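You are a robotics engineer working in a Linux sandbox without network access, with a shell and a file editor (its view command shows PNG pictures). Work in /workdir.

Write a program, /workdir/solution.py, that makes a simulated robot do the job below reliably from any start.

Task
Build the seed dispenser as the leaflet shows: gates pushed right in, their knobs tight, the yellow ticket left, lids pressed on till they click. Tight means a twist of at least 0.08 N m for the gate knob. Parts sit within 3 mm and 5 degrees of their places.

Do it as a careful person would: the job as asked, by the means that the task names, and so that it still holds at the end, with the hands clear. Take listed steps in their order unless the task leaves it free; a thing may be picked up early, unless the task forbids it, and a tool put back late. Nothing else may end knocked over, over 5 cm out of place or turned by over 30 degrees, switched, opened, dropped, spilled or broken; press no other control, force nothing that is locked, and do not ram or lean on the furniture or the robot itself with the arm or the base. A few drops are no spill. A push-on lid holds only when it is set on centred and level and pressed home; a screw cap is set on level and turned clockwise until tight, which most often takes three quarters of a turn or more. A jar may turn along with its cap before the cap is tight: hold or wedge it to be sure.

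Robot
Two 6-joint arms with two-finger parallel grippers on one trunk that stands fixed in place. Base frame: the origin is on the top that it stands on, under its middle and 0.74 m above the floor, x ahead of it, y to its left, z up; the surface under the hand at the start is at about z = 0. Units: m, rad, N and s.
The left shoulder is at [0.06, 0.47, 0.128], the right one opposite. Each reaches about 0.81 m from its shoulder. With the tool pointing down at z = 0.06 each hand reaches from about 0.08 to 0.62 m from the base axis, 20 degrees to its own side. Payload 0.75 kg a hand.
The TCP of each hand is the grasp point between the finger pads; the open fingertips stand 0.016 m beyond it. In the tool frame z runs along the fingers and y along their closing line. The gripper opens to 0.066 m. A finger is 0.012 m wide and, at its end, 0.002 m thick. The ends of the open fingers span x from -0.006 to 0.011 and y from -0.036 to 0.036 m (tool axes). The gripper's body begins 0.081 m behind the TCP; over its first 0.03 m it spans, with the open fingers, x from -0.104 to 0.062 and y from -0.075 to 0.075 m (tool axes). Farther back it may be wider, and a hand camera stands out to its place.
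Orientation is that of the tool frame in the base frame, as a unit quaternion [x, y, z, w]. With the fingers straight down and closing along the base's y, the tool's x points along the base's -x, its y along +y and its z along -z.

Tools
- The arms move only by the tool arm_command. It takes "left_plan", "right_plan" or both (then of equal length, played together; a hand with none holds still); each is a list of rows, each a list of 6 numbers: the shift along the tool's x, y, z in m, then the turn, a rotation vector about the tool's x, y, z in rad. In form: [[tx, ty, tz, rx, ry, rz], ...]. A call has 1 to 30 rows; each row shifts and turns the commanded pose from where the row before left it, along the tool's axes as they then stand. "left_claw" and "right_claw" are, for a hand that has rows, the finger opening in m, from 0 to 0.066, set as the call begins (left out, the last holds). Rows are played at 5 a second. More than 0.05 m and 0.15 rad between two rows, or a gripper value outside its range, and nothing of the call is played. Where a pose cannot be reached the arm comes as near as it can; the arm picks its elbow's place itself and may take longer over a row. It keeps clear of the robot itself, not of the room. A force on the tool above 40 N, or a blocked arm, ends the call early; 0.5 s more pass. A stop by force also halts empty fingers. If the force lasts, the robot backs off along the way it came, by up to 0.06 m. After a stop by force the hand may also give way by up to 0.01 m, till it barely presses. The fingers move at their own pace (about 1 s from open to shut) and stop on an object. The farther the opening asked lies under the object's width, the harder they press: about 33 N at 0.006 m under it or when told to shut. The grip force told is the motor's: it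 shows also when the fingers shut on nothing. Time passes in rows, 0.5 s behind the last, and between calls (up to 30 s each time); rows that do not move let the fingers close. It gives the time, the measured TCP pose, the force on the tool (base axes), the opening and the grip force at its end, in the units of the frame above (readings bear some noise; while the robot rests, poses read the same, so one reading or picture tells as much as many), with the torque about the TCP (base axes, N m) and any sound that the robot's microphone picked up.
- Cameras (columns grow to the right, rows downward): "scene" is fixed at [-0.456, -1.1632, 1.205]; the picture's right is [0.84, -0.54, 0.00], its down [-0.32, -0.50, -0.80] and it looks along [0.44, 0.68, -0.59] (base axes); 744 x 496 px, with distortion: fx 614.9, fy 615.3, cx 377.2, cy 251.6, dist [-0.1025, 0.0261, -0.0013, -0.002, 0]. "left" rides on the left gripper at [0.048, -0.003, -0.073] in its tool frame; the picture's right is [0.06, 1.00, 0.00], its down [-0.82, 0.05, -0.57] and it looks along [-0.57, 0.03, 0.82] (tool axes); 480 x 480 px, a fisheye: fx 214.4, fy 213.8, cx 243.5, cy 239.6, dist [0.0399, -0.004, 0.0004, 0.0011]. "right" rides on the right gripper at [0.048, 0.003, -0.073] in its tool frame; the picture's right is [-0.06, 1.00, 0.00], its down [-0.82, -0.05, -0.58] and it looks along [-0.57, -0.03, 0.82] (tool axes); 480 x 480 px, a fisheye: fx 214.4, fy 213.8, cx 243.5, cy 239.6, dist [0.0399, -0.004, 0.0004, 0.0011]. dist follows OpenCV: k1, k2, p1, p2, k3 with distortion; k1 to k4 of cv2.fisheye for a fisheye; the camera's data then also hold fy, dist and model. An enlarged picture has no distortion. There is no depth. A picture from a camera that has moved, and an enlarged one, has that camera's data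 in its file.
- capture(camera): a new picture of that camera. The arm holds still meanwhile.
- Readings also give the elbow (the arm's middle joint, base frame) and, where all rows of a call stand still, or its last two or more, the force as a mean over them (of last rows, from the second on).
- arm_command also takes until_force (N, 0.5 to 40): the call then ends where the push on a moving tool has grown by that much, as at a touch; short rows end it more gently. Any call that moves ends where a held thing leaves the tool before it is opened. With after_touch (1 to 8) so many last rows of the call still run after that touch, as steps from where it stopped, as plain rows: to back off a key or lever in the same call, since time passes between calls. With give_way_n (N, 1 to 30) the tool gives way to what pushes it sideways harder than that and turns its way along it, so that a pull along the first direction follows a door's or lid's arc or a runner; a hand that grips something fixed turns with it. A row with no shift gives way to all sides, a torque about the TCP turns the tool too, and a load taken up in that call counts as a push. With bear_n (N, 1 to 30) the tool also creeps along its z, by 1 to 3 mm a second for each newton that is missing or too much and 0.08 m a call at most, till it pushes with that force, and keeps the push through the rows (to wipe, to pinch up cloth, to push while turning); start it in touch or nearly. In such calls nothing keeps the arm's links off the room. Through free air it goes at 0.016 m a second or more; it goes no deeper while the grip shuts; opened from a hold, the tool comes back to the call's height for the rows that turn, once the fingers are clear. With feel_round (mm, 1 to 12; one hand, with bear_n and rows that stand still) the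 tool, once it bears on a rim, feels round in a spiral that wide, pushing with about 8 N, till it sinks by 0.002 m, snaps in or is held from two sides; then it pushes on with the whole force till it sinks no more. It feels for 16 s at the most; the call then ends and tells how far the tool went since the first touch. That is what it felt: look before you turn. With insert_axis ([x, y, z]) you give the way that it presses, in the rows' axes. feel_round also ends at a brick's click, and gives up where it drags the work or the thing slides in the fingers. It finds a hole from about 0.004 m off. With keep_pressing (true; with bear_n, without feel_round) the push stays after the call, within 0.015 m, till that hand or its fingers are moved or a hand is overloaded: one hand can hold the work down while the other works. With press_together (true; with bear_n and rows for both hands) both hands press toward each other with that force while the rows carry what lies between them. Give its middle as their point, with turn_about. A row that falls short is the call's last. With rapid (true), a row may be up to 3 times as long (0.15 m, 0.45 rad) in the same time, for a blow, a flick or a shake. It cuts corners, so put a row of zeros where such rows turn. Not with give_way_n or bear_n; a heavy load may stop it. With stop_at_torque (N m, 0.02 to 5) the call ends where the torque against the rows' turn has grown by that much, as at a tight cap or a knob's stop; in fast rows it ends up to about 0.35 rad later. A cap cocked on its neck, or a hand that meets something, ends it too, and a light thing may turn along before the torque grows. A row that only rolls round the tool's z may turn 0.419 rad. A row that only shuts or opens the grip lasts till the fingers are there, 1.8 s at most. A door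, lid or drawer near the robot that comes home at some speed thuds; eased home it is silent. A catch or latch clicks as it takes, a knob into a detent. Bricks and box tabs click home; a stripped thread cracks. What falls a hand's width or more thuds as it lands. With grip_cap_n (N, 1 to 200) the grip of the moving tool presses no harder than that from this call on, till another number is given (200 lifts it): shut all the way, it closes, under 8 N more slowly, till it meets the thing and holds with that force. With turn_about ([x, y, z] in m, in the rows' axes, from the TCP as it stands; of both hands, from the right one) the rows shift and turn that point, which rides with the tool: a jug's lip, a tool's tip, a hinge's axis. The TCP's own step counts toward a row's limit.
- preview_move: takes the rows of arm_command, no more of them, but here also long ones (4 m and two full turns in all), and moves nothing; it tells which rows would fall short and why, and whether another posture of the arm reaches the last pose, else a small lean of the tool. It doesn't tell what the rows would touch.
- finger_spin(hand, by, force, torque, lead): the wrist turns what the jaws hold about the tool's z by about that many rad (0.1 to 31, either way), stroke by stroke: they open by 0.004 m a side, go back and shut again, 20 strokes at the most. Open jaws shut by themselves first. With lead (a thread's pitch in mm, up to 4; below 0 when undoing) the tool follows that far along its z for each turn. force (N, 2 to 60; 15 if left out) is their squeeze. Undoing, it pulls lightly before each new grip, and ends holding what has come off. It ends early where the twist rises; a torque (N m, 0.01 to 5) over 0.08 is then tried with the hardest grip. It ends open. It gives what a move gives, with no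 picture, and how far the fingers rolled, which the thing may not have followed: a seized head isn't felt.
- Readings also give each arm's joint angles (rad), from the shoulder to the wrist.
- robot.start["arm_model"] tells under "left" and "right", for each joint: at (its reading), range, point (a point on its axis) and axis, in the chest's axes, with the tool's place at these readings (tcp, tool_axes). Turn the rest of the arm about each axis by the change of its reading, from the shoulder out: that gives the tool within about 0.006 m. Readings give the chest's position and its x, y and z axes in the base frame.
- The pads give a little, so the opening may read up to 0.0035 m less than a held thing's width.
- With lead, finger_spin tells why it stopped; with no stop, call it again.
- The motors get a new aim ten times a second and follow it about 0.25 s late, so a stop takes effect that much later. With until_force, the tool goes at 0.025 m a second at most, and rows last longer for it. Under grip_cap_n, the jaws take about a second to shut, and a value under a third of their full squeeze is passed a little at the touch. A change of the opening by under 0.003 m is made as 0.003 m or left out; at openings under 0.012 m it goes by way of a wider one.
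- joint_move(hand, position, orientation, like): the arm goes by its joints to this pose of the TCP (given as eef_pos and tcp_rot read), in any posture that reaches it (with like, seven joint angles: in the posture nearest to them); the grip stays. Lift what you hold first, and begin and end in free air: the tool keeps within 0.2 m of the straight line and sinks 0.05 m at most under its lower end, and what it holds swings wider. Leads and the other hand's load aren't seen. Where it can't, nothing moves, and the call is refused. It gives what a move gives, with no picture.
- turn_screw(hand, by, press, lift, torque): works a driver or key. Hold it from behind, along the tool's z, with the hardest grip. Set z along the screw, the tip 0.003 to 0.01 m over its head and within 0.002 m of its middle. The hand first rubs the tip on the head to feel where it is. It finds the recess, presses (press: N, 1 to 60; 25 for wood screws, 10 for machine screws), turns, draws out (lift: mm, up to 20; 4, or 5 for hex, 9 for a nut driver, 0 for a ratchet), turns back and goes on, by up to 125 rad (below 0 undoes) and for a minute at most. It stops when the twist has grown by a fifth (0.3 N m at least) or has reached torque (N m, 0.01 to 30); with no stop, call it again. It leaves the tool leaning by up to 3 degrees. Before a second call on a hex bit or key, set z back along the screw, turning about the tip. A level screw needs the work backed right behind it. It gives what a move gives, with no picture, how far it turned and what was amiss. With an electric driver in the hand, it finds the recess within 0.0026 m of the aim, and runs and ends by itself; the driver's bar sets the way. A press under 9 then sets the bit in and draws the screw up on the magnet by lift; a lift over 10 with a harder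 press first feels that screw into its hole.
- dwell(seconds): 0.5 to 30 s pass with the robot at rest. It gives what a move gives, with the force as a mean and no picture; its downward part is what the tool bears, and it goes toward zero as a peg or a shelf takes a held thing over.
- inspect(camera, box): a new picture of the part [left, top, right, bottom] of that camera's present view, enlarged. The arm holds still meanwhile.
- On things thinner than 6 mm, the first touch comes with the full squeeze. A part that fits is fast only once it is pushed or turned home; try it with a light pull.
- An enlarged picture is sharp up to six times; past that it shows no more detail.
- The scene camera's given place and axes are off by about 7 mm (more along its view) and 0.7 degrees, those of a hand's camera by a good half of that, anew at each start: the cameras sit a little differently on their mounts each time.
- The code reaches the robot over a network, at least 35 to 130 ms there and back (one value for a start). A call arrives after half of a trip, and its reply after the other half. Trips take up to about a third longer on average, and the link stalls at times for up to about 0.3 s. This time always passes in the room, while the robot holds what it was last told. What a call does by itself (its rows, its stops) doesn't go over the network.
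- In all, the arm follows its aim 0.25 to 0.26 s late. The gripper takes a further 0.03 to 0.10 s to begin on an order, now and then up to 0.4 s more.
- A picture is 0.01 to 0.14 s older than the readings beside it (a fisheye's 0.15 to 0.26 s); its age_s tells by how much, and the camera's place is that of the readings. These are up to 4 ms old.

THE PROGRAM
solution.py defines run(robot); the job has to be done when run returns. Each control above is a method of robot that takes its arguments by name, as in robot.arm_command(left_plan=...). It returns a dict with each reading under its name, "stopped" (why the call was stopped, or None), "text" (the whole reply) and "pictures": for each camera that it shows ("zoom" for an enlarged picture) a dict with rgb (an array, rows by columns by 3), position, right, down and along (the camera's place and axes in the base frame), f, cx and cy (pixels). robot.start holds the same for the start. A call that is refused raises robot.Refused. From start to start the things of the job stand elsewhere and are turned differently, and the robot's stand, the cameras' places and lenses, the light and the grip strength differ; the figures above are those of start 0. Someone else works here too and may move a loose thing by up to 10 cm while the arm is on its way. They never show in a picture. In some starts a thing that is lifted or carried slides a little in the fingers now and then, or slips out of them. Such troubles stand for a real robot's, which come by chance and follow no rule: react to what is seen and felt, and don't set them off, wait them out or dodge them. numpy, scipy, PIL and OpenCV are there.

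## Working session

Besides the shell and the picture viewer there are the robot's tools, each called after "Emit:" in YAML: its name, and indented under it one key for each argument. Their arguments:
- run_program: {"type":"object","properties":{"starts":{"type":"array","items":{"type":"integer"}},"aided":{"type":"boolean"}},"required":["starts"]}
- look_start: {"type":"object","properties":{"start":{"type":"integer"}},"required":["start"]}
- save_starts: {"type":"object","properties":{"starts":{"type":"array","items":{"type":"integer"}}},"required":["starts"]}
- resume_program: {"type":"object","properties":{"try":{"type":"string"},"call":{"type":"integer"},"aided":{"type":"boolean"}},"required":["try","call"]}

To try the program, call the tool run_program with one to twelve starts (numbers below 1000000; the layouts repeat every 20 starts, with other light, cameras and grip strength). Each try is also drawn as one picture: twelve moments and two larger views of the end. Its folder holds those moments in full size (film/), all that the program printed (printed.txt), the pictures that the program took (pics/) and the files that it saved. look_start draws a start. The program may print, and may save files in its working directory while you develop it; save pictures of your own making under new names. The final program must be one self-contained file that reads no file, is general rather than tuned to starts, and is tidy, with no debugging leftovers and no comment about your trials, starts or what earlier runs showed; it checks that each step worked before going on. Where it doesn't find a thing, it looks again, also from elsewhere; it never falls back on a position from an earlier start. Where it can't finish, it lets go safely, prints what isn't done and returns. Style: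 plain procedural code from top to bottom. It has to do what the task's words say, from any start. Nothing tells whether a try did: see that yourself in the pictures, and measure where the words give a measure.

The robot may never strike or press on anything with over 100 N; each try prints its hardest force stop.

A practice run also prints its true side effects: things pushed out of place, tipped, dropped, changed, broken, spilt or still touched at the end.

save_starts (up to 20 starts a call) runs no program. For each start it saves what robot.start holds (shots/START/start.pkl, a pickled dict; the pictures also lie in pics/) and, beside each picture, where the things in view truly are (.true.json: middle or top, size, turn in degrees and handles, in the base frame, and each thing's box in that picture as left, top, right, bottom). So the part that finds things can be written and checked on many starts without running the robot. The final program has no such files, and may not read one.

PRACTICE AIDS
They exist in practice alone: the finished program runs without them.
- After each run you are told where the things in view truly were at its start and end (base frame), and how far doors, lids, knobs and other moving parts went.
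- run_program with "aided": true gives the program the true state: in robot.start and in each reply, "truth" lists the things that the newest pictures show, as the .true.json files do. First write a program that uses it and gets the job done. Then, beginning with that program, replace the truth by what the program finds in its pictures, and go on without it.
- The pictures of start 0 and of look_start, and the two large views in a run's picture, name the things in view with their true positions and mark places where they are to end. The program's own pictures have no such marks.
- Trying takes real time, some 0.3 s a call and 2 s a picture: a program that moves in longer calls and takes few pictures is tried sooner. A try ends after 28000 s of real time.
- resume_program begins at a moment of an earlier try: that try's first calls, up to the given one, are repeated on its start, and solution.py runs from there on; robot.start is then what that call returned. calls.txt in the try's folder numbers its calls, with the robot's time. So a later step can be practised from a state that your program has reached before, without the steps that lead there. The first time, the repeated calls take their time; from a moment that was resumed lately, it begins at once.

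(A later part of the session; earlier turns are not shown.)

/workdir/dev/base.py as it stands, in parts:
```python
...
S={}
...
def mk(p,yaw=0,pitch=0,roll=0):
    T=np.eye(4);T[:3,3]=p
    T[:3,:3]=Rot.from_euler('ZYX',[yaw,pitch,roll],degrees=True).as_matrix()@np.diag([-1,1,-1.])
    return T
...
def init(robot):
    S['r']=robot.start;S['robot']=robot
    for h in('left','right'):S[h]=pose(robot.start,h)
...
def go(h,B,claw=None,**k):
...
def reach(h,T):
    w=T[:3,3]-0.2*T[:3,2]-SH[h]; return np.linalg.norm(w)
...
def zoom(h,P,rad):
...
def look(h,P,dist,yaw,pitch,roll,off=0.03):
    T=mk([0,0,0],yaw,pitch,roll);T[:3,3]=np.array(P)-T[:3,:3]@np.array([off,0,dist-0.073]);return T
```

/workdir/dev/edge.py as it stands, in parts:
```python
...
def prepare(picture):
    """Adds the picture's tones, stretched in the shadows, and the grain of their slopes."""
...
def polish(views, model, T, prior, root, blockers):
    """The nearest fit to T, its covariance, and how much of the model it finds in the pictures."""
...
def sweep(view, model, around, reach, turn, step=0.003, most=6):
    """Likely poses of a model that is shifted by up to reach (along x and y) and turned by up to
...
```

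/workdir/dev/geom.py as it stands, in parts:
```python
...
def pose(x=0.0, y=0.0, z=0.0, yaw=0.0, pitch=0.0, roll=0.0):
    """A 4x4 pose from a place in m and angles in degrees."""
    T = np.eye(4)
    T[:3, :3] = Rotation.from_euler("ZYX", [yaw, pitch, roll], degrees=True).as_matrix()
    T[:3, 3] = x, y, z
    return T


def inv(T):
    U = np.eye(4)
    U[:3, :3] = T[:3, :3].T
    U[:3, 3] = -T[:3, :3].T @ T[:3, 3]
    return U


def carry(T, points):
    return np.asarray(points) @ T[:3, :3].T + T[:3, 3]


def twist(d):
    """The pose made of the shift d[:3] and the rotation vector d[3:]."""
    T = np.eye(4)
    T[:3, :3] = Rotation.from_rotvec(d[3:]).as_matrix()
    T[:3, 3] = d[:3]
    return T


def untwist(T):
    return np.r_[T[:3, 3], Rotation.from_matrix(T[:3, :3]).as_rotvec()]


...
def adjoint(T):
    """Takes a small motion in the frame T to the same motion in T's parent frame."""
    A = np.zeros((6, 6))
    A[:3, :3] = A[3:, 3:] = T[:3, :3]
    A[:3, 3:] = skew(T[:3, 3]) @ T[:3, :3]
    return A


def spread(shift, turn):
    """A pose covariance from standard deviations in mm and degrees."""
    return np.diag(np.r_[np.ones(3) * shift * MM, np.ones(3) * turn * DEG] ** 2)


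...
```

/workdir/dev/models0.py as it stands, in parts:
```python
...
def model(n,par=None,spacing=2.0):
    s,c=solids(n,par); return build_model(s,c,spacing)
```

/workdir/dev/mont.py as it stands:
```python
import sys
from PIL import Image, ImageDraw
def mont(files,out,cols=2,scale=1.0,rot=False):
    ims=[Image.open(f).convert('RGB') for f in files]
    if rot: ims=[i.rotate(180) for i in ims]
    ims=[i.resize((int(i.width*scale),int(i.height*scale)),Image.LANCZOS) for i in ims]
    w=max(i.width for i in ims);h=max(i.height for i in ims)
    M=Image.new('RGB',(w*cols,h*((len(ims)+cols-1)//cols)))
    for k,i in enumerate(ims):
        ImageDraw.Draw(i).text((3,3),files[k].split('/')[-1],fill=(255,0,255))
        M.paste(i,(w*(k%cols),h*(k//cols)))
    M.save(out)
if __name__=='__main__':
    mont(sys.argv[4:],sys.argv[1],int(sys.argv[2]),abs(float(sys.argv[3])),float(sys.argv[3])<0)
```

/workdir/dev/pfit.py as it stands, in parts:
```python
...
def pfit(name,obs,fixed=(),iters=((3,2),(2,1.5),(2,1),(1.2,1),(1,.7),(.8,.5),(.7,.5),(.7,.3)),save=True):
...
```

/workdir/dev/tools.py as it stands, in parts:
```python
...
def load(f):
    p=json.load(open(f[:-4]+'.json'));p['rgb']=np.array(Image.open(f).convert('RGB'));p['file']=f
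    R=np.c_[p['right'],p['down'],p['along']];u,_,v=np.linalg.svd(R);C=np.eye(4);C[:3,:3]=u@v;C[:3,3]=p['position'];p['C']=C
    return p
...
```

```bash
cd /workdir/dev; ls ../runs/006_start1; cat >> geom.py <<'E'


def merge(placed):
    """One model made of several (model, pose) pairs."""
    most = max(m["opaque"].shape[1] for m, T in placed)
    opaque = [np.concatenate([m["opaque"]] + [m["opaque"][:, :1]] * (most - m["opaque"].shape[1]), 1) @ inv(T)
              for m, T in placed]
    return {"points": np.vstack([carry(T, m["points"]) for m, T in placed]), "opaque": np.vstack(opaque),
            "tangents": np.vstack([m["tangents"] @ T[:3, :3].T for m, T in placed])}
E
cat > par.json <<'E'
{"foot":{"h":12,"sx":0,"sy":84.3,"so":99.4,"sw":21,"si":92,"sj":13.2,"rx":0,"ro":107.6,"rw":148,"ri":102.6,"rj":142.6,"rh":17},
"bracket":{"h0":-18.8,"h1":18.8,"y0":26.3,"y1":63.7,"d0":16,"d1":32,"e":74.6,"l0":41,"l1":45,"ly":59},
"pan":{"i":95.6,"j":135.6,"f":2},"grid":{"i":85.5,"j":126,"pitch":21.2,"b":4,"bh":13},
"gate":{"a":11.9,"ax":-39,"bx":46,"b":17,"t":4,"px":-36,"pw":16,"pv":16,"ph":17,"r":3},
"spout":{"t":36,"h":28.2,"z1":36,"z2":39.3,"z3":45,"z4":48.7,"c":49.1,"cy":49.1,"ci":42,"cj":42,"stop":25,"m":23,"mx":-33.8,"g":20.5},
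"lid":{"a":73.2,"b":55.3,"z0":7,"z1":9.6,"pa":67,"pb":48,"ha":30,"hb":7,"z2":24}}
E
cat > kin.py <<'E'
from geom import *
def fk(h,q):
    # q: 6 joint angles; returns TCP pose and the joint frames
    s=1 if h=='right' else -1
    Ry=lambda a:twist(np.r_[0,0,0,0,a,0]);Rz=lambda a:twist(np.r_[0,0,0,0,0,a])
    F=[];T=pose(.06,-.47*s,.128);F.append((T[:3,3],T[:3,2]*s));T=T@Rz(q[0]*s)
    F.append((T[:3,3],T[:3,1]));T=T@Ry(q[1])@pose(.05955,0,.3)
    F.append((T[:3,3],T[:3,1]));T=T@Ry(q[2])@pose(0,0,.3)
    F.append((T[:3,3],T[:3,2]*s));T=T@Rz(q[3]*s)
    F.append((T[:3,3],T[:3,1]));T=T@Ry(q[4])
    F.append((T[:3,3],T[:3,2]*s));T=T@Rz(q[5]*s)@pose(0,0,.1997)
    return T,F
def jac(h,q):
    T,F=fk(h,q);return np.array([np.r_[np.cross(a,T[:3,3]-p),a] for p,a in F]).T
def q6(r,h): return np.array(r[h+'_joint angles'])[[0,1,3,4,5,6]]
def tcp(r,h):
    T=np.eye(4);T[:3,:3]=Rotation.from_quat(r[h+'_tcp_rot']).as_matrix();T[:3,3]=r[h+'_eef_pos'];return T
def dpose(A,B): return np.r_[B[:3,3]-A[:3,3],Rotation.from_matrix(B[:3,:3]@A[:3,:3].T).as_rotvec()]
E
cat > t4.py <<'E'
from pfit import *; from t1 import tp; from kin import *
log,st=pickle.load(open('/workdir/runs/006_start1/log.pkl','rb'))
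parts=[('foot',tp(.421,.105,-88)),('bracket',tp(.247,.308,-114)),('pan',tp(.415,.282,0)),('grid',tp(.6,.226,-109)),('gate',tp(.268,.064,-90)),('gate',tp(.273,.138,-105)),('spout',tp(.361,-.05,-80,0,.005)),('spout',tp(.367,-.147,-98,0,.005)),('lid',pose(.211,-.129,0,2)),('lid',pose(.222,-.014,0,-8))]
Ms={n:model(n,spacing=3) for n,_ in parts};P=[T for _,T in parts];P0=list(P)
def camof(p):
    R=np.c_[p['right'],p['down'],p['along']];u,_,v=np.linalg.svd(R);C=np.eye(4);C[:3,:3]=u@v;C[:3,3]=p['position'];return C
print([(dpose(fk(l['h'],q6(l['r'],l['h']))[0],tcp(l['r'],l['h']))*1000).round(1) for l in log[:2]+log[-2:]])
W=merge([(Ms[n],T) for n,T in parts[:8]]);O=pose(.36,.1,0);Wc=merge([(W,inv(O))])
for l in log:
    v=prepare(l['p']);v['C']=v['eye']=camof(l['p']);l['v']=v
    A=adjoint(inv(O)@v['C']);c=A@spread(3,1.5)@A.T
    r=max([fit([v],Wc,T,c*.4) for T in sweep(v,Wc,O,.04,3,step=.005,most=2)],key=lambda r:r['match']);r=fit([v],Wc,r['pose'],c*.1)
    l['Ct']=O@inv(r['pose'])@v['C'];l['m']=r['match']
for it in range(4):
    for k,(n,_) in enumerate(parts):
        vs=[dict(l['v'],eye=l['Ct']) for l in log if l['tag']=='rand' and l['m']>.35]
        r=fit(vs,Ms[n],P[k],spread((2,2,.01),(.01,.01,2)) if it<1 else spread((.5,.5,.01),(.01,.01,.5)));P[k]=r['pose']
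    W=merge([(Ms[n],T) for (n,_),T in zip(parts,P)]);Wc=merge([(W,inv(O))])
    for l in log:
        v=dict(l['v'],eye=l['Ct']);r=polish([v],Wc,O,O,np.linalg.cholesky(spread(5,2)),());l['Ct']=O@inv(r['pose'])@l['Ct'];l['m']=r['match']
for k in range(len(P)): print(parts[k][0],(untwist(inv(P0[k])@P[k])*[1e3,1e3,1e3,57,57,57]).round(2))
for l in log: l['C']=l['v']['C'];del l['v'],l['p']
pickle.dump(log,open('cal1.pkl','wb'))
for l in log:
    h=l['h'];q=q6(l['r'],h);T=tcp(l['r'],h);Tt=l['Ct']@inv(l['C'])@T;d=dpose(T,Tt)
    print(h[0],'%.2f'%l['m'],q.round(2),'dq',np.degrees(np.linalg.solve(jac(h,q),d)).round(2),'dx',(d[:3]*1000).round(1),l['tag'])
E
time python3 t4.py
```

```text
calls.txt
film
film.png
log.pkl
pics
printed.txt
solution.py
[array([-0.1, -0.2, -0.1, -0.4,  0.9, -0. ]), array([-0.1, -0.1,  0.2, -1.4,  0.5,  1.2]), array([ 0.2,  0.1, -0.2, -0.4,  0. , -2. ]), array([ 0.3, -0.4, -0.3,  0.3,  0.1, -0.8])]
foot [-0.03 -0.09 -0.    0.    0.    0.13]
bracket [-0.26 -0.07 -0.    0.    0.   -0.27]
pan [ 0.26 -0.12  0.   -0.    0.    0.06]
grid [ 1.34 -0.14  0.    0.    0.    0.37]
gate [-0.33 -0.48  0.   -0.    0.    0.03]
gate [ 0.35  0.11  0.    0.   -0.    0.19]
spout [ 0.19 -0.51  0.    0.   -0.   -0.06]
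spout [-0.15 -0.3   0.    0.    0.    0.55]
lid [ 3.87  2.95 -0.   -0.    0.   -0.05]
lid [ 2.11  4.64 -0.   -0.    0.    1.07]
l 0.54 [ 0.58  0.4   1.04  0.22  1.77 -0.56] dq [-0.38 -2.4   3.75  0.79 -2.22 -2.59] dx [-5.3  3.5  0.6] rand
l 0.55 [ 1.22 -0.16  1.76 -0.3   1.35  0.55] dq [-0.81 -0.95  0.45  2.56 -0.31 -3.41] dx [-4.3  1.8  0.8] rand
l 0.52 [ 1.   -0.52  2.33 -0.43  0.8   0.53] dq [ 1.65 -0.56  0.19  0.2   0.89 -0.4 ] dx [-8.1 -2.5  0.1] rand
l 0.60 [ 1.08  0.3   1.16 -0.23  1.7   1.19] dq [ 0.9  -1.91  2.99  0.54 -1.76 -2.15] dx [-10.    0.5  -1.2] rand
l 0.53 [ 0.93 -0.13  1.78 -0.02  1.33 -0.18] dq [ 0.13 -1.37  1.27  0.6  -0.63 -1.67] dx [-5.1  2.1  1.4] rand
l 0.56 [ 0.98 -0.14  1.67 -0.14  1.35  0.66] dq [ 0.98 -1.06  1.42  0.6  -0.42 -2.19] dx [-9.6 -0.6 -1.8] rand
l 0.51 [ 1.56 -0.16  1.93 -0.6   1.48  1.81] dq [ 1.34  1.65 -3.61  2.4   2.95 -2.4 ] dx [-13.1  -8.1   5.9] rand
l 0.59 [ 0.7  -0.14  1.67  0.2   1.4   0.98] dq [ 2.37 -1.34  1.05 -1.04 -0.73 -0.2 ] dx [-11.3  -5.2   1.9] rand
l 0.57 [ 0.53 -0.15  1.85  0.41  1.23  0.48] dq [ 1.67 -1.79  1.17 -0.4  -0.82 -0.49] dx [-10.1  -4.2   4.1] rand
l 0.64 [ 1.7  -0.2   2.03 -0.7   1.47  2.2 ] dq [ 0.73  0.74 -0.89  1.83 -0.16 -2.33] dx [-9.  -4.6 -3.3] rand
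l 0.55 [ 0.83  0.06  1.5  -0.06  1.41 -0.34] dq [-0.42 -2.74  3.87  1.12 -2.65 -1.95] dx [-6.8  6.  -1.5] rand
l 0.42 [ 0.21  0.39  1.17  0.46  1.81 -0.53] dq [ 0.39 -3.04  4.24 -0.27 -2.49 -3.5 ] dx [-9.6 -1.   1.5] rand
l 0.55 [ 0.25  0.09  1.6   0.59  1.45 -0.84] dq [-0.77 -0.98  1.48  0.65 -0.34 -3.45] dx [-3.   4.3  0. ] rand
l 0.54 [ 0.3   0.09  1.76  0.64  1.31 -1.18] dq [-0.99 -1.15  1.43  1.06 -0.66 -3.23] dx [-1.   4.5  2.2] rand
l 0.54 [ 0.71 -0.36  2.1   0.15  1.07  0.69] dq [ 1.22 -1.06  0.65  0.73 -0.58 -1.82] dx [-7.5 -5.   2.6] rand
l 0.48 [ 0.11  0.06  1.64  0.58  1.52 -0.63] dq [ 0.07 -2.93  3.89  0.48 -2.24 -2.45] dx [-10.9  -0.4  -0.6] rand
l 0.54 [ 0.53 -0.16  2.05  0.42  0.85 -0.78] dq [-1.15 -1.1   1.48  2.29 -0.27 -3.96] dx [-2.9  4.5  0.4] rand
l 0.49 [0.58 0.06 1.65 0.3  1.27 0.01] dq [ 0.17 -2.35  3.34  0.92 -2.51 -3.57] dx [-8.1  1.3 -0.4] rand
l 0.47 [ 0.19 -0.27  1.97  0.5   1.3  -0.56] dq [ 0.92 -0.88  0.88  0.12 -1.03 -1.84] dx [-3.5 -4.2  0.3] rand
l 0.45 [ 0.81 -0.41  2.25  0.19  0.8  -0.  ] dq [-0.75 -1.3   1.39  2.07 -0.39 -3.19] dx [-4.3  3.4 -0.5] rand
l 0.61 [ 0.93  0.17  1.29 -0.23  1.66  1.01] dq [ 0.82 -3.22  4.88  1.29 -3.45 -1.78] dx [-12.7   0.4  -3.4] rand
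l 0.53 [ 0.39 -0.52  2.41  0.52  0.8   0.14] dq [ 2.78 -0.84 -0.09 -2.52 -0.8   0.98] dx [-4.7 -5.8  2.6] rand
l 0.60 [ 1.02  0.11  1.72 -0.5   1.07  1.22] dq [ 0.56 -2.35  3.69  0.93 -2.67 -0.72] dx [-12.    2.6  -3.8] base
l 0.61 [ 1.02  0.13  1.7  -0.5   1.08  1.21] dq [ 0.67 -1.21  2.32  0.14 -1.65 -0.7 ] dx [-8.2  0.3 -3.8] back[0.005, 0, 0]
l 0.61 [ 1.03  0.13  1.71 -0.5   1.08  1.22] dq [ 0.94 -1.11  2.08  0.21 -1.38 -0.68] dx [-9.6 -1.2 -3.4] back[-0.005, 0, 0]
l 0.62 [ 1.02  0.12  1.72 -0.5   1.08  1.22] dq [ 0.83 -1.1   2.09  0.19 -1.39 -0.65] dx [-9.  -0.6 -3.5] back[0, 0.005, 0]
l 0.62 [ 1.03  0.13  1.7  -0.5   1.08  1.22] dq [ 0.94 -1.11  2.09  0.19 -1.38 -0.65] dx [-9.6 -1.2 -3.4] back[0, -0.005, 0]
l 0.61 [ 1.03  0.12  1.7  -0.5   1.09  1.21] dq [ 0.86 -1.14  1.62  0.36 -0.84 -0.92] dx [-9.1 -0.9 -1. ] back[0, 0, 0.02]
l 0.61 [ 1.03  0.13  1.72 -0.51  1.08  1.22] dq [ 0.86 -1.    2.23  0.05 -1.69 -0.51] dx [-8.8 -1.  -4.7] back[0, 0, -0.02]
l 0.62 [ 1.02  0.11  1.72 -0.51  1.08  1.22] dq [ 0.86 -1.15  2.17  0.21 -1.42 -0.7 ] dx [-9.3 -0.6 -3.7] rot[0.1, 0, 0]
l 0.62 [ 1.03  0.14  1.7  -0.51  1.09  1.22] dq [ 1.26 -0.6   1.58 -0.23 -0.36 -0.41] dx [-10.1  -1.3  -4.2] rot[-0.1, 0, 0]
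l 0.59 [ 1.02  0.14  1.7  -0.5   1.09  1.22] dq [ 0.53 -1.04  1.61  1.16 -0.92 -1.13] dx [-9.  -0.4 -2.7] rot[0, 0.1, 0]
l 0.62 [ 1.03  0.12  1.72 -0.52  1.07  1.23] dq [ 1.12 -1.1   2.45 -0.62 -1.71 -0.33] dx [-9.1 -1.  -4.3] rot[0, -0.1, 0]
l 0.62 [ 1.03  0.12  1.71 -0.5   1.08  1.21] dq [ 0.84 -1.12  2.14  0.2  -1.41 -0.93] dx [-9.1 -0.6 -3.7] rot[0, 0, 0.1]
l 0.62 [ 1.03  0.12  1.71 -0.51  1.08  1.23] dq [ 0.87 -1.07  2.05  0.24 -1.34 -0.33] dx [-9.2 -0.9 -3.6] rot[0, 0, -0.1]
l 0.56 [ 0.86  0.18  1.53 -0.01  1.42  0.86] dq [ 1.06 -1.96  2.65  0.02 -2.43 -1.54] dx [-8.5 -1.9  0.3] base
l 0.52 [ 0.85  0.19  1.52 -0.    1.43  0.85] dq [ 1.51 -0.59  0.05  0.16  0.75 -0.62] dx [-10.7  -5.1   4. ] back[0.005, 0, 0]
l 0.54 [ 0.86  0.19  1.54 -0.    1.43  0.86] dq [ 1.01 -1.09  1.33  0.86 -0.73 -1.56] dx [-10.2  -3.7   0.9] back[-0.005, 0, 0]
l 0.52 [ 0.85  0.19  1.53 -0.    1.43  0.86] dq [ 1.06 -0.46 -0.08  0.62  0.97 -1.11] dx [-9.5 -3.9  3.7] back[0, 0.005, 0]
l 0.54 [ 0.86  0.19  1.52 -0.    1.43  0.86] dq [ 1.51 -0.55  0.03  0.23  0.64 -0.71] dx [-10.7  -5.5   3.8] back[0, -0.005, 0]
l 0.53 [ 0.86  0.19  1.52 -0.    1.44  0.86] dq [ 1.53 -0.63 -0.25  0.21  1.1  -0.69] dx [-11.   -5.2   5.8] back[0, 0, 0.02]
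l 0.54 [ 0.86  0.19  1.54 -0.    1.42  0.86] dq [ 1.22 -0.46  0.3   0.59  0.47 -1.02] dx [-10.2  -4.6   1.8] back[0, 0, -0.02]
l 0.54 [0.85 0.18 1.54 0.01 1.42 0.85] dq [ 1.22 -1.02  0.66  0.83 -0.06 -1.09] dx [-10.9  -5.1   3.9] rot[0.1, 0, 0]
l 0.56 [ 0.85  0.2   1.52 -0.    1.43  0.86] dq [ 0.98 -1.11  1.45  0.46 -0.4  -1.74] dx [-10.1  -1.5   0.6] rot[-0.1, 0, 0]
l 0.53 [0.85 0.2  1.52 0.01 1.44 0.85] dq [ 1.17 -0.22 -0.46  0.98  1.49 -0.75] dx [-11.2  -5.3   4. ] rot[0, 0.1, 0]
l 0.55 [ 0.85  0.18  1.54 -0.    1.42  0.86] dq [ 1.16 -1.97  2.58  0.23 -2.03 -1.53] dx [-10.3  -2.    0.7] rot[0, -0.1, 0]
l 0.56 [0.85 0.18 1.53 0.   1.43 0.85] dq [ 0.77 -1.62  2.19  0.98 -1.52 -2.19] dx [-10.1  -1.9   0.2] rot[0, 0, 0.1]
l 0.54 [0.85 0.18 1.53 0.   1.43 0.86] dq [ 1.47 -0.74  0.42  0.27  0.27 -0.45] dx [-10.8  -5.    3.1] rot[0, 0, -0.1]
r 0.44 [ 1.34  0.53  1.05 -0.41  1.73  1.59] dq [-0.45 -6.17  9.72  3.32 -5.32 -2.29] dx [ -9.7 -16.6  -2. ] rand
r 0.56 [ 1.24  0.13  1.55 -0.35  1.21  0.67] dq [-0.96 -0.7   0.7   2.85  0.35 -2.71] dx [-3.  -5.4 -2.3] rand
r 0.46 [0.8  0.14 1.42 0.33 1.35 0.14] dq [-0.98  0.38 -0.61  2.36  0.18 -3.27] dx [2.1 2.2 3.1] rand
r 0.51 [0.76 0.4  0.89 0.13 1.74 0.62] dq [-1.29 -2.18  3.25  3.8  -1.86 -4.54] dx [-5.3 -2.   3. ] rand
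r 0.52 [0.87 0.22 1.32 0.15 1.54 0.33] dq [-1.66 -1.01  1.04  3.48 -0.54 -4.35] dx [-1.  -2.2  3.9] rand
r 0.23 [ 0.57  0.61  0.8   0.49  1.75 -0.07] dq [ 1.69  3.87 -6.91  1.14  2.79  1.29] dx [-2.4 19.5  2.2] rand
r 0.32 [ 1.3   0.18  1.4  -0.25  1.35  1.43] dq [ 1.91 -1.23  2.08  0.54 -0.16  0.04] dx [-18.2  -2.   -3. ] rand
r 0.31 [ 1.67  0.11  1.67 -0.65  1.46  1.59] dq [ 1.82 -0.02  0.92  2.39  1.42  0.27] dx [-17.5  -7.5  -8.6] rand
r 0.49 [ 1.34  0.16  1.59 -0.39  1.36  1.17] dq [-1.   -1.28  1.4   3.   -0.12 -3.23] dx [-4.1 -7.7 -2.1] rand
r 0.34 [ 0.49 -0.05  1.91  0.69  0.96  0.47] dq [ 1.29  0.36 -0.61  1.18 -1.32 -0.78] dx [-0.  11.4  4.2] rand
r 0.27 [ 0.38 -0.39  2.22  0.7   1.02 -0.06] dq [ 5.99  6.66 -4.97  0.01 -5.34  3.84] dx [22.  35.7 -0.5] rand
r 0.45 [ 1.01  0.72  0.69 -0.06  1.8   1.18] dq [-0.4  -2.    2.84  2.23 -1.22 -3.48] dx [-5.6 -1.8  3.5] rand
real	1m29.440s
user	1m44.620s
sys	0m13.528s
```

```bash
cd /workdir
cat dev/base.py > solution.py; cat >> solution.py <<'E'
def run(robot):
    init(robot)
    go('right',mk([0.34,-0.09,0.26]));go('left',mk([0.37,0.19,0.26]));go('left',mk([0.25,0.45,0.26]))
    h='right'
    def shot(tag,P,rad,h='right'):
        robot.dwell(seconds=0.5);zoom(h,P,rad);print('PIC',tag)
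    sp=[.361,-.05,.04];sp2=[.367,-.147,.04];hp=[.469,-.141,.07];lid=[.215,-.124,.01];kn=[.254,-.198,.01]
    for tag,P,rad,d,yaw,pitch,roll,off in[('hop',hp,.08,.21,0,-65,0,0.0),('hop',hp,.08,.20,30,-45,0,0.0),('hop',hp,.07,.2,40,-20,0,0.0),('hop',[.455,-.141,.11],.045,.15,30,-25,0,0.0),('hop',[.455,-.141,.11],.045,.15,0,-25,0,0.0),('hop',hp,.08,.21,75,-60,0,0.0),
        ('sp',sp2,.055,.16,0,-55,0,0.0),('sp',sp2,.055,.16,10,-20,0,0.0),('sp',sp2,.055,.17,60,-50,0,0.0),('sp',sp,.055,.17,20,-50,0,0.0),
        ('lid',lid,.05,.16,80,-45,0,0.0),('lid',lid,.05,.15,45,-45,0,0.0),('lid',lid,.05,.15,45,0,0,0.0),('kn',kn,.025,.13,80,-45,0,0.0),('kn',kn,.025,.13,80,0,0,0.02)]:
        T=look(h,P,d,yaw,pitch,roll,off)
        if reach(h,T)>.6: print('skip',tag);continue
        U=T.copy();U[2,3]+=.08
        go(h,U);go(h,T);shot(tag,P,rad);go(h,U)
    go(h,mk([0.25,-0.55,0.1]))
    for o in(.066,.045,.025,.0):
        go(h,S[h],claw=o);robot.dwell(seconds=1);r=robot.inspect(camera=h,box=[143,150,343,330]);print('PIC fing',robot.dwell(seconds=.5)['right_opening'])
        robot.capture(camera=h)
    go(h,mk([0.25,-0.45,0.25]),claw=.066)
    go(h,mk([0.25,-0.05,0.22],90,-60))
    for yaw in(0,90,45):
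        go('left',mk([0.25,0.15,0.22],yaw),claw=.03);shot('ext',[.25,.15,.28],.12)
    go('left',mk([0.25,0.15,0.22],0),claw=.066);shot('ext',[.25,.15,.28],.12)
E
```

```text
(no output)
```

Emit:
run_program:
  starts: [1]

```text
start 1: the program ran to its end; ended at 115 s after 113 calls; force stops 0; side effects: none; picture: runs/007_start1/film.png
truly, at the start (base frame, m): dispenser foot middle [0.421, 0.105, 0.018], turned -88.0 degrees; bin bracket middle [0.247, 0.308, 0.024], turned -114.0 degrees; spill pan middle [0.415, 0.282, 0.009], turned 0.0 degrees; spill grid middle [0.6, 0.226, 0.007], turned -109.0 degrees; side panel middle [0.451, 0.434, 0.062], turned -67.0 degrees; spout housing middle [0.361, -0.05, 0.032], turned -80.0 degrees; slide gate middle [0.273, 0.138, 0.014], turned -105.0 degrees; seed hopper middle [0.489, -0.049, 0.058], turned -91.0 degrees; hopper pane middle [0.449, -0.253, 0.037], turned -86.0 degrees; chia price ticket middle [0.37, -0.258, 0.029], turned -86.0 degrees; side panel middle [0.469, 0.39, 0.062], turned -67.0 degrees; spout housing middle [0.367, -0.147, 0.032], turned -98.0 degrees; slide gate middle [0.268, 0.064, 0.014], turned -90.0 degrees; seed hopper middle [0.469, -0.141, 0.058], turned -96.0 degrees; hopper pane middle [0.489, -0.25, 0.037], turned -86.0 degrees; flax price ticket middle [0.41, -0.256, 0.029], turned -86.0 degrees
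truly, at the end (base frame, m): dispenser foot middle [0.421, 0.105, 0.018], turned -88.0 degrees; bin bracket middle [0.247, 0.308, 0.024], turned -114.0 degrees; spill pan middle [0.415, 0.282, 0.009], turned 0.0 degrees; spill grid middle [0.6, 0.226, 0.007], turned -109.0 degrees; side panel middle [0.451, 0.434, 0.062], turned -67.0 degrees; spout housing middle [0.361, -0.05, 0.032], turned -80.0 degrees; slide gate middle [0.273, 0.138, 0.014], turned -105.0 degrees; seed hopper middle [0.489, -0.049, 0.058], turned -91.0 degrees; hopper pane middle [0.449, -0.253, 0.037], turned -86.0 degrees; chia price ticket middle [0.37, -0.258, 0.029], turned -86.0 degrees; side panel middle [0.469, 0.39, 0.062], turned -67.0 degrees; spout housing middle [0.367, -0.147, 0.032], turned -98.0 degrees; slide gate middle [0.268, 0.064, 0.014], turned -90.0 degrees; seed hopper middle [0.469, -0.141, 0.058], turned -96.0 degrees; hopper pane middle [0.489, -0.25, 0.037], turned -86.0 degrees; flax price ticket middle [0.41, -0.256, 0.029], turned -86.0 degrees
PIC hop
PIC hop
PIC hop
PIC hop
PIC hop
PIC hop
PIC sp
PIC sp
PIC sp
PIC sp
PIC lid
PIC lid
PIC lid
PIC kn
PIC kn
PIC fing 0.066
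PIC fing 0.045
PIC fing 0.025
PIC fing 0.0
PIC ext
PIC ext
PIC ext
PIC ext
```

```bash
cd /workdir/runs/007_start1/pics; ls *.png | tr '\n' ' '; Z=($(ls *zoom.png)); python3 ../../../dev/mont.py /tmp/a.png 3 -1 ${Z[@]:0:6};  python3 ../../../dev/mont.py /tmp/b.png 3 -1 ${Z[@]:6:9}; python3 ../../../dev/mont.py /tmp/c.png 4 0.8 ${Z[@]:15:8} $(ls *right.png | tail -4)
```

```text
000_left.png 000_right.png 000_scene.png 008_zoom.png 014_zoom.png 020_zoom.png 025_zoom.png 031_zoom.png 037_zoom.png 043_zoom.png 049_zoom.png 055_zoom.png 061_zoom.png 067_zoom.png 072_zoom.png 078_zoom.png 084_zoom.png 090_zoom.png 096_zoom.png 098_right.png 102_zoom.png 104_right.png 107_zoom.png 109_right.png 113_zoom.png 115_right.png 121_zoom.png 125_zoom.png 128_zoom.png 132_zoom.png 
```

View /tmp/a.png

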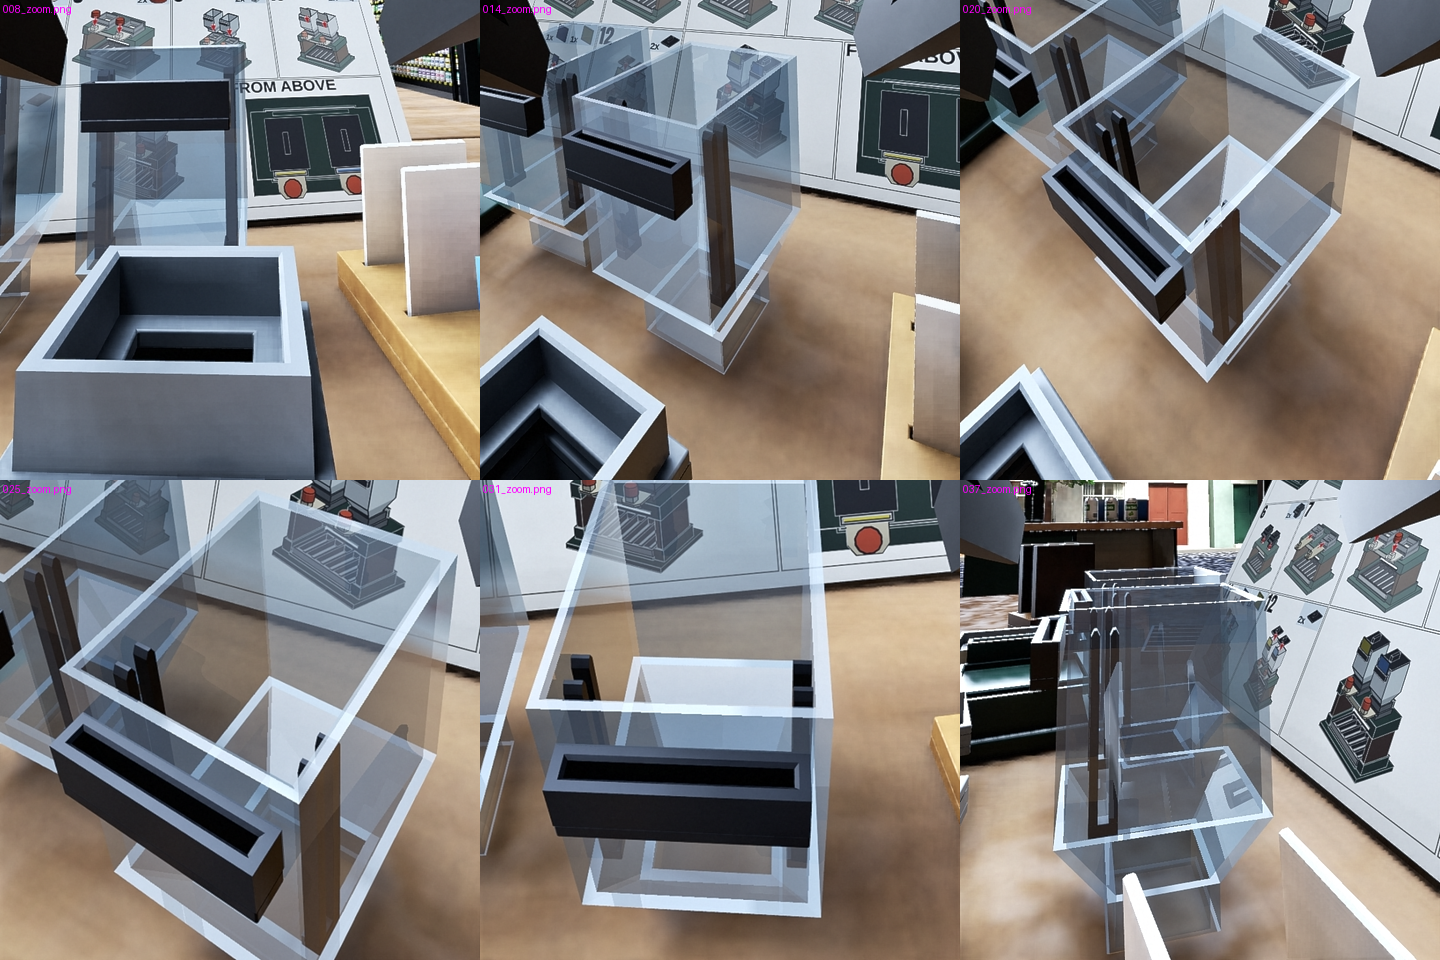

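View /tmp/b.png

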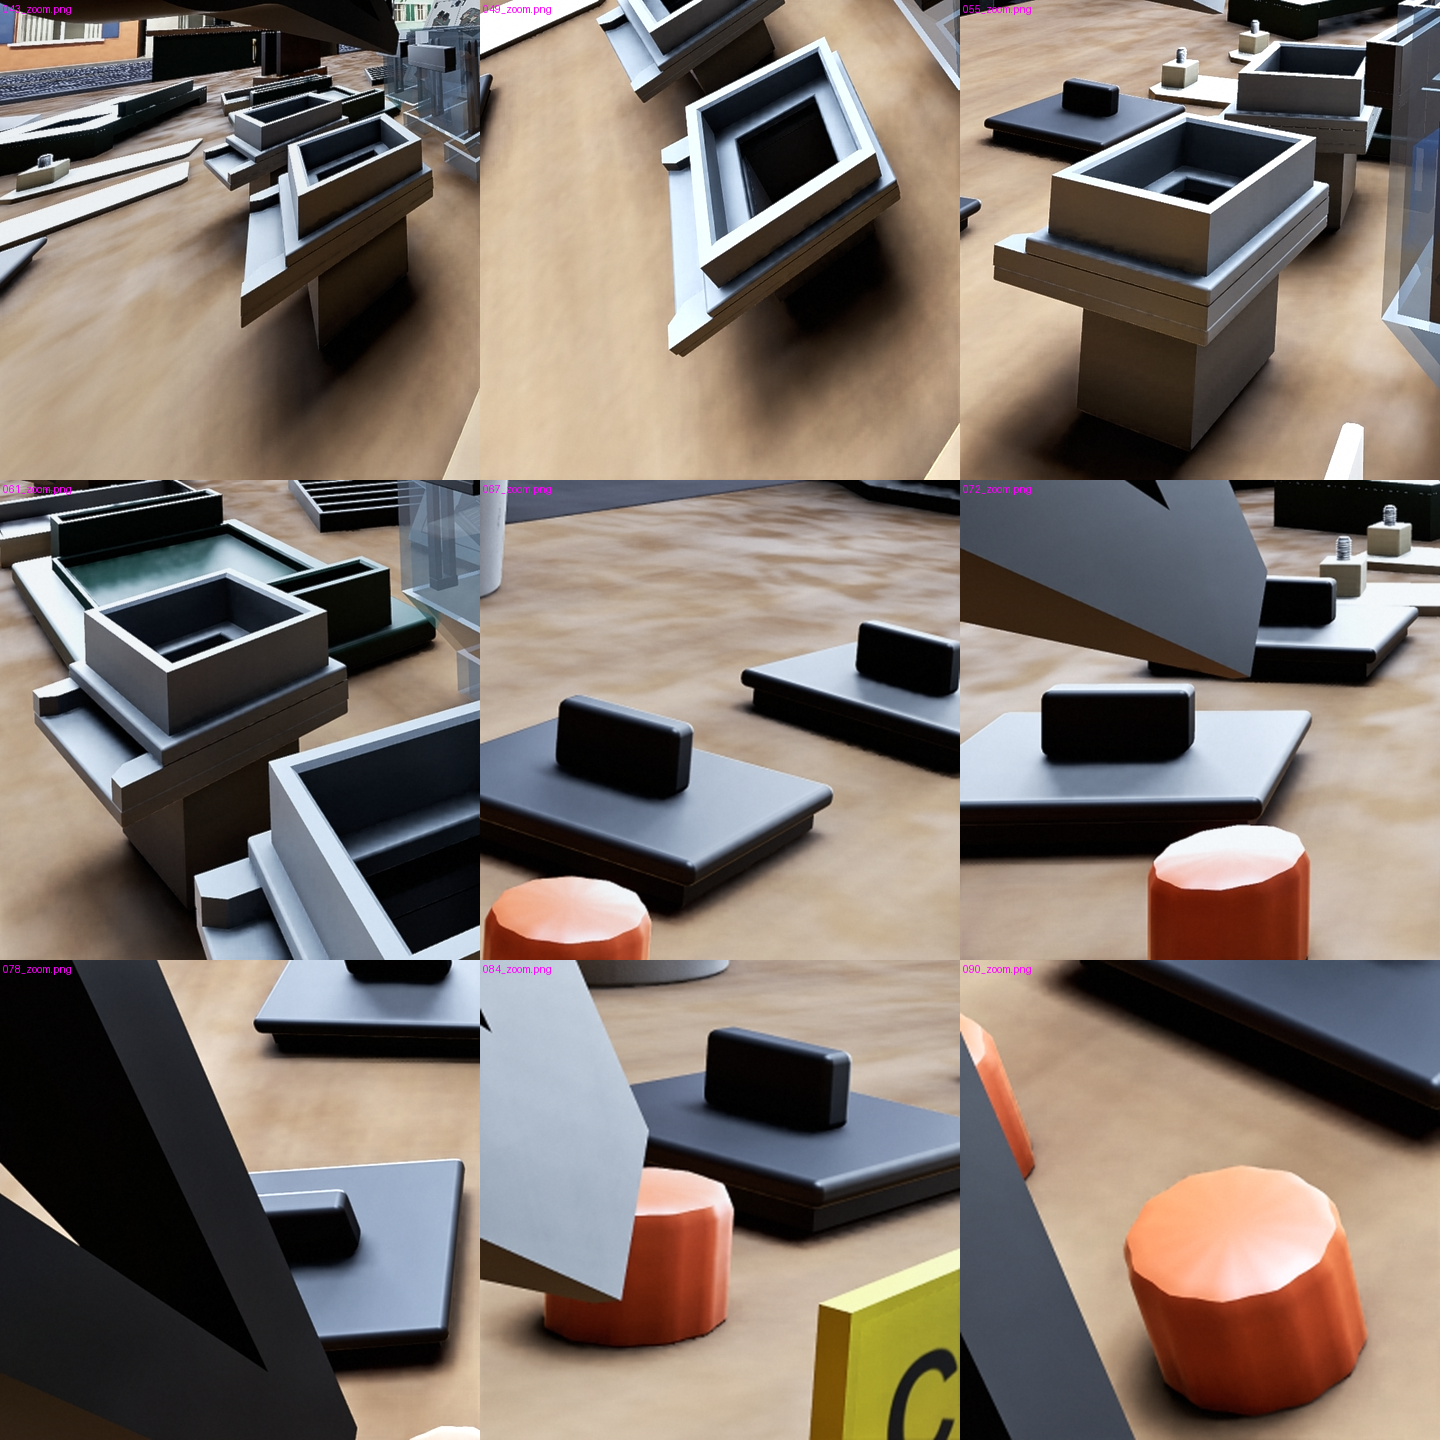

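View /tmp/c.png

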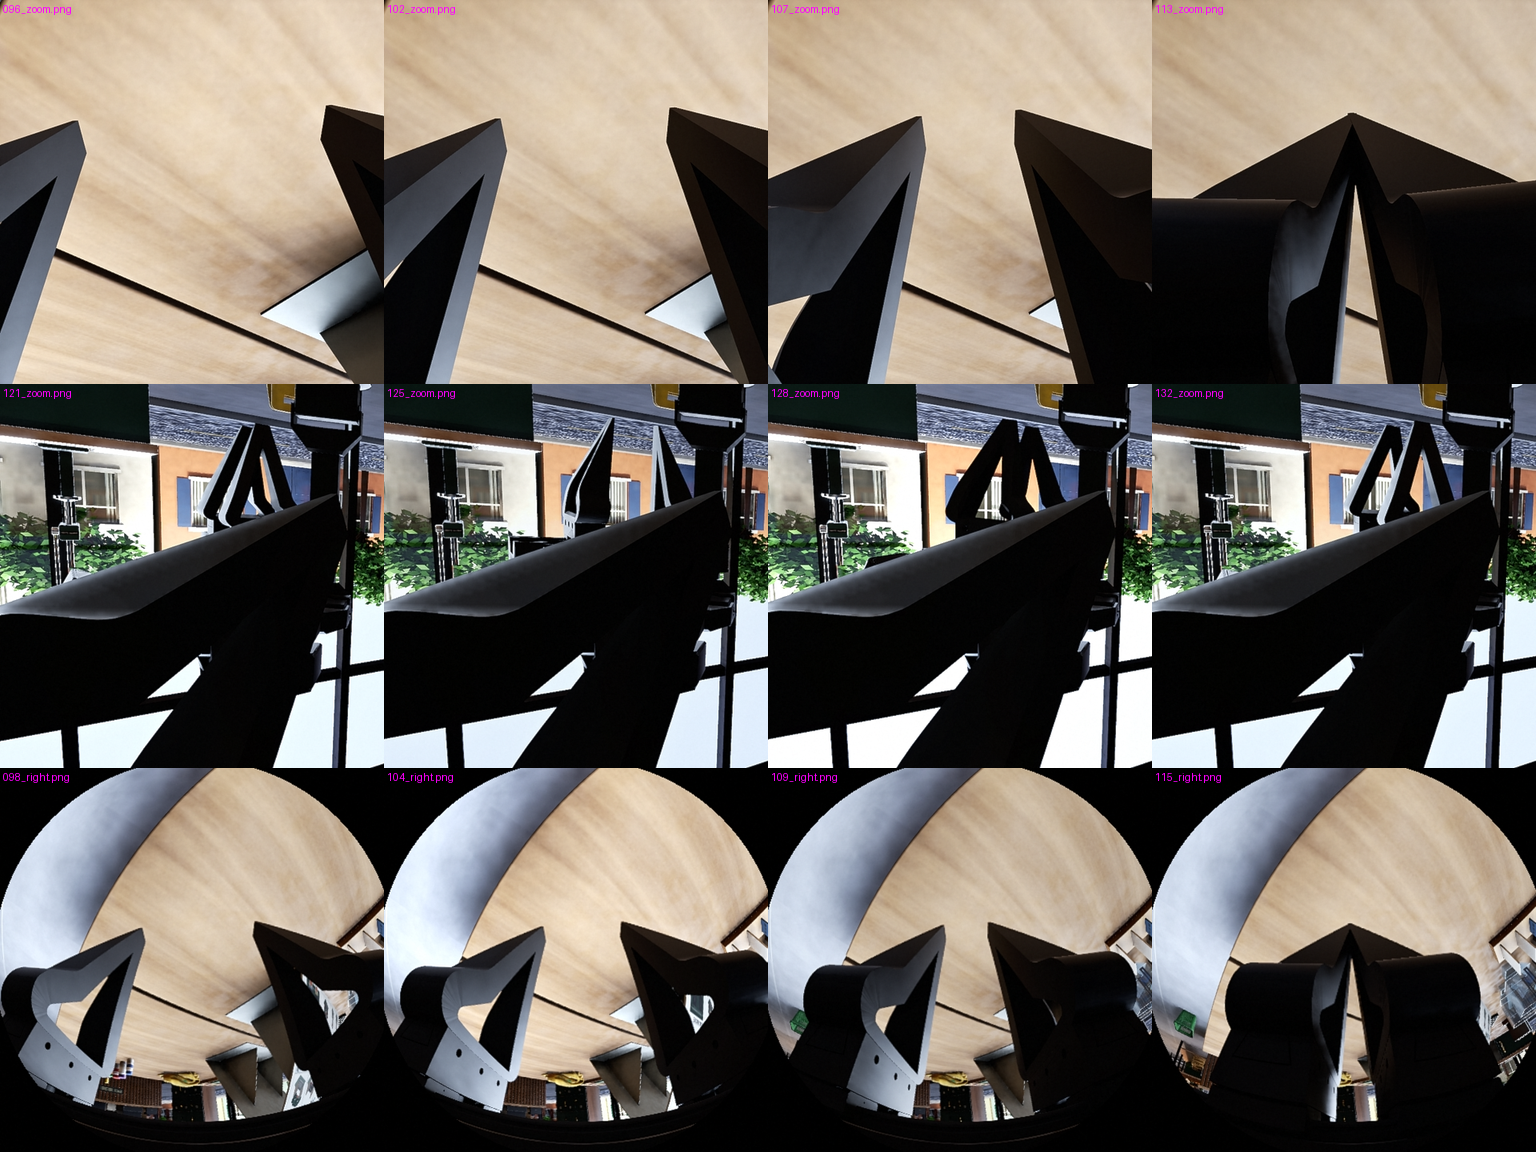

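```bash
cd /workdir/dev; cat > t5.py <<'E'
from tools import *; from kin import *
import pickle
st=pickle.load(open('/workdir/shots/1/start.pkl','rb'))
p=load('/workdir/runs/007_start1/pics/000_right.png');M=inv(tcp(st,'right'))@p['C'];print(M)
for f in sorted(glob.glob('/workdir/runs/007_start1/pics/*zoom.png')):
    T=load(f)['C']@inv(M);print(f[-12:-9],T[:3,3],Rotation.from_matrix(T[:3,:3]@np.diag([-1,1,-1])).as_euler('ZYX',degrees=True).round(0))
E
python3 t5.py; sed -n 28,42p ../runs/007_start1/calls.txt
```

```text
[[-0.061 -0.817 -0.573  0.047]
 [ 0.998 -0.05  -0.035  0.003]
 [ 0.    -0.575  0.818 -0.074]
 [ 0.     0.     0.     1.   ]]
008 [ 0.346 -0.141  0.134] [ -2. -66.   2.]
014 [ 0.391 -0.186  0.165] [ 30. -46.   0.]
020 [ 0.435 -0.17   0.192] [ 40. -20.   0.]
025 [ 0.428 -0.159  0.183] [ 30. -25.   1.]
031 [ 0.423 -0.142  0.185] [ -0. -25.   0.]
037 [ 0.439 -0.255  0.144] [ 75. -61.  -0.]
043 [ 0.382 -0.205  0.124] [ 41. -59.   2.]
049 [ 0.414 -0.184  0.155] [ 53. -24.   0.]
055 [ 0.449 -0.231  0.135] [106. -53.  -4.]
061 [ 0.329 -0.156  0.137] [ 64. -54.  -1.]
067 [ 0.341 -0.295  0.098] [127. -47.  -5.]
072 [ 0.307 -0.297  0.091] [ 91. -48.  -3.]
078 [ 0.307 -0.244  0.116] [88. -3. -2.]
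084 [ 0.409 -0.303  0.077] [127. -47.  -5.]
090 [ 0.376 -0.254  0.098] [123.  -2.  -3.]
096 [ 0.622 -0.531  0.116] [43. -3.  2.]
102 [ 0.623 -0.531  0.117] [43. -3.  2.]
107 [ 0.623 -0.531  0.116] [43. -3.  2.]
113 [ 0.623 -0.531  0.116] [43. -3.  2.]
121 [ 0.277 -0.174  0.25 ] [140. -60.  -7.]
125 [ 0.277 -0.173  0.25 ] [140. -61.  -7.]
128 [ 0.277 -0.173  0.249] [139. -61.  -7.]
132 [ 0.277 -0.173  0.249] [139. -61.  -7.]
28 28.3 s arm_command
29 31.1 s arm_command
30 32.0 s arm_command
31 33.1 s dwell
32 33.3 s inspect
33 34.2 s arm_command
34 35.8 s arm_command
35 37.3 s arm_command
36 38.3 s dwell
37 38.4 s inspect
38 39.9 s arm_command
39 41.4 s arm_command
40 42.5 s arm_command
41 43.5 s dwell
42 43.6 s inspect
```

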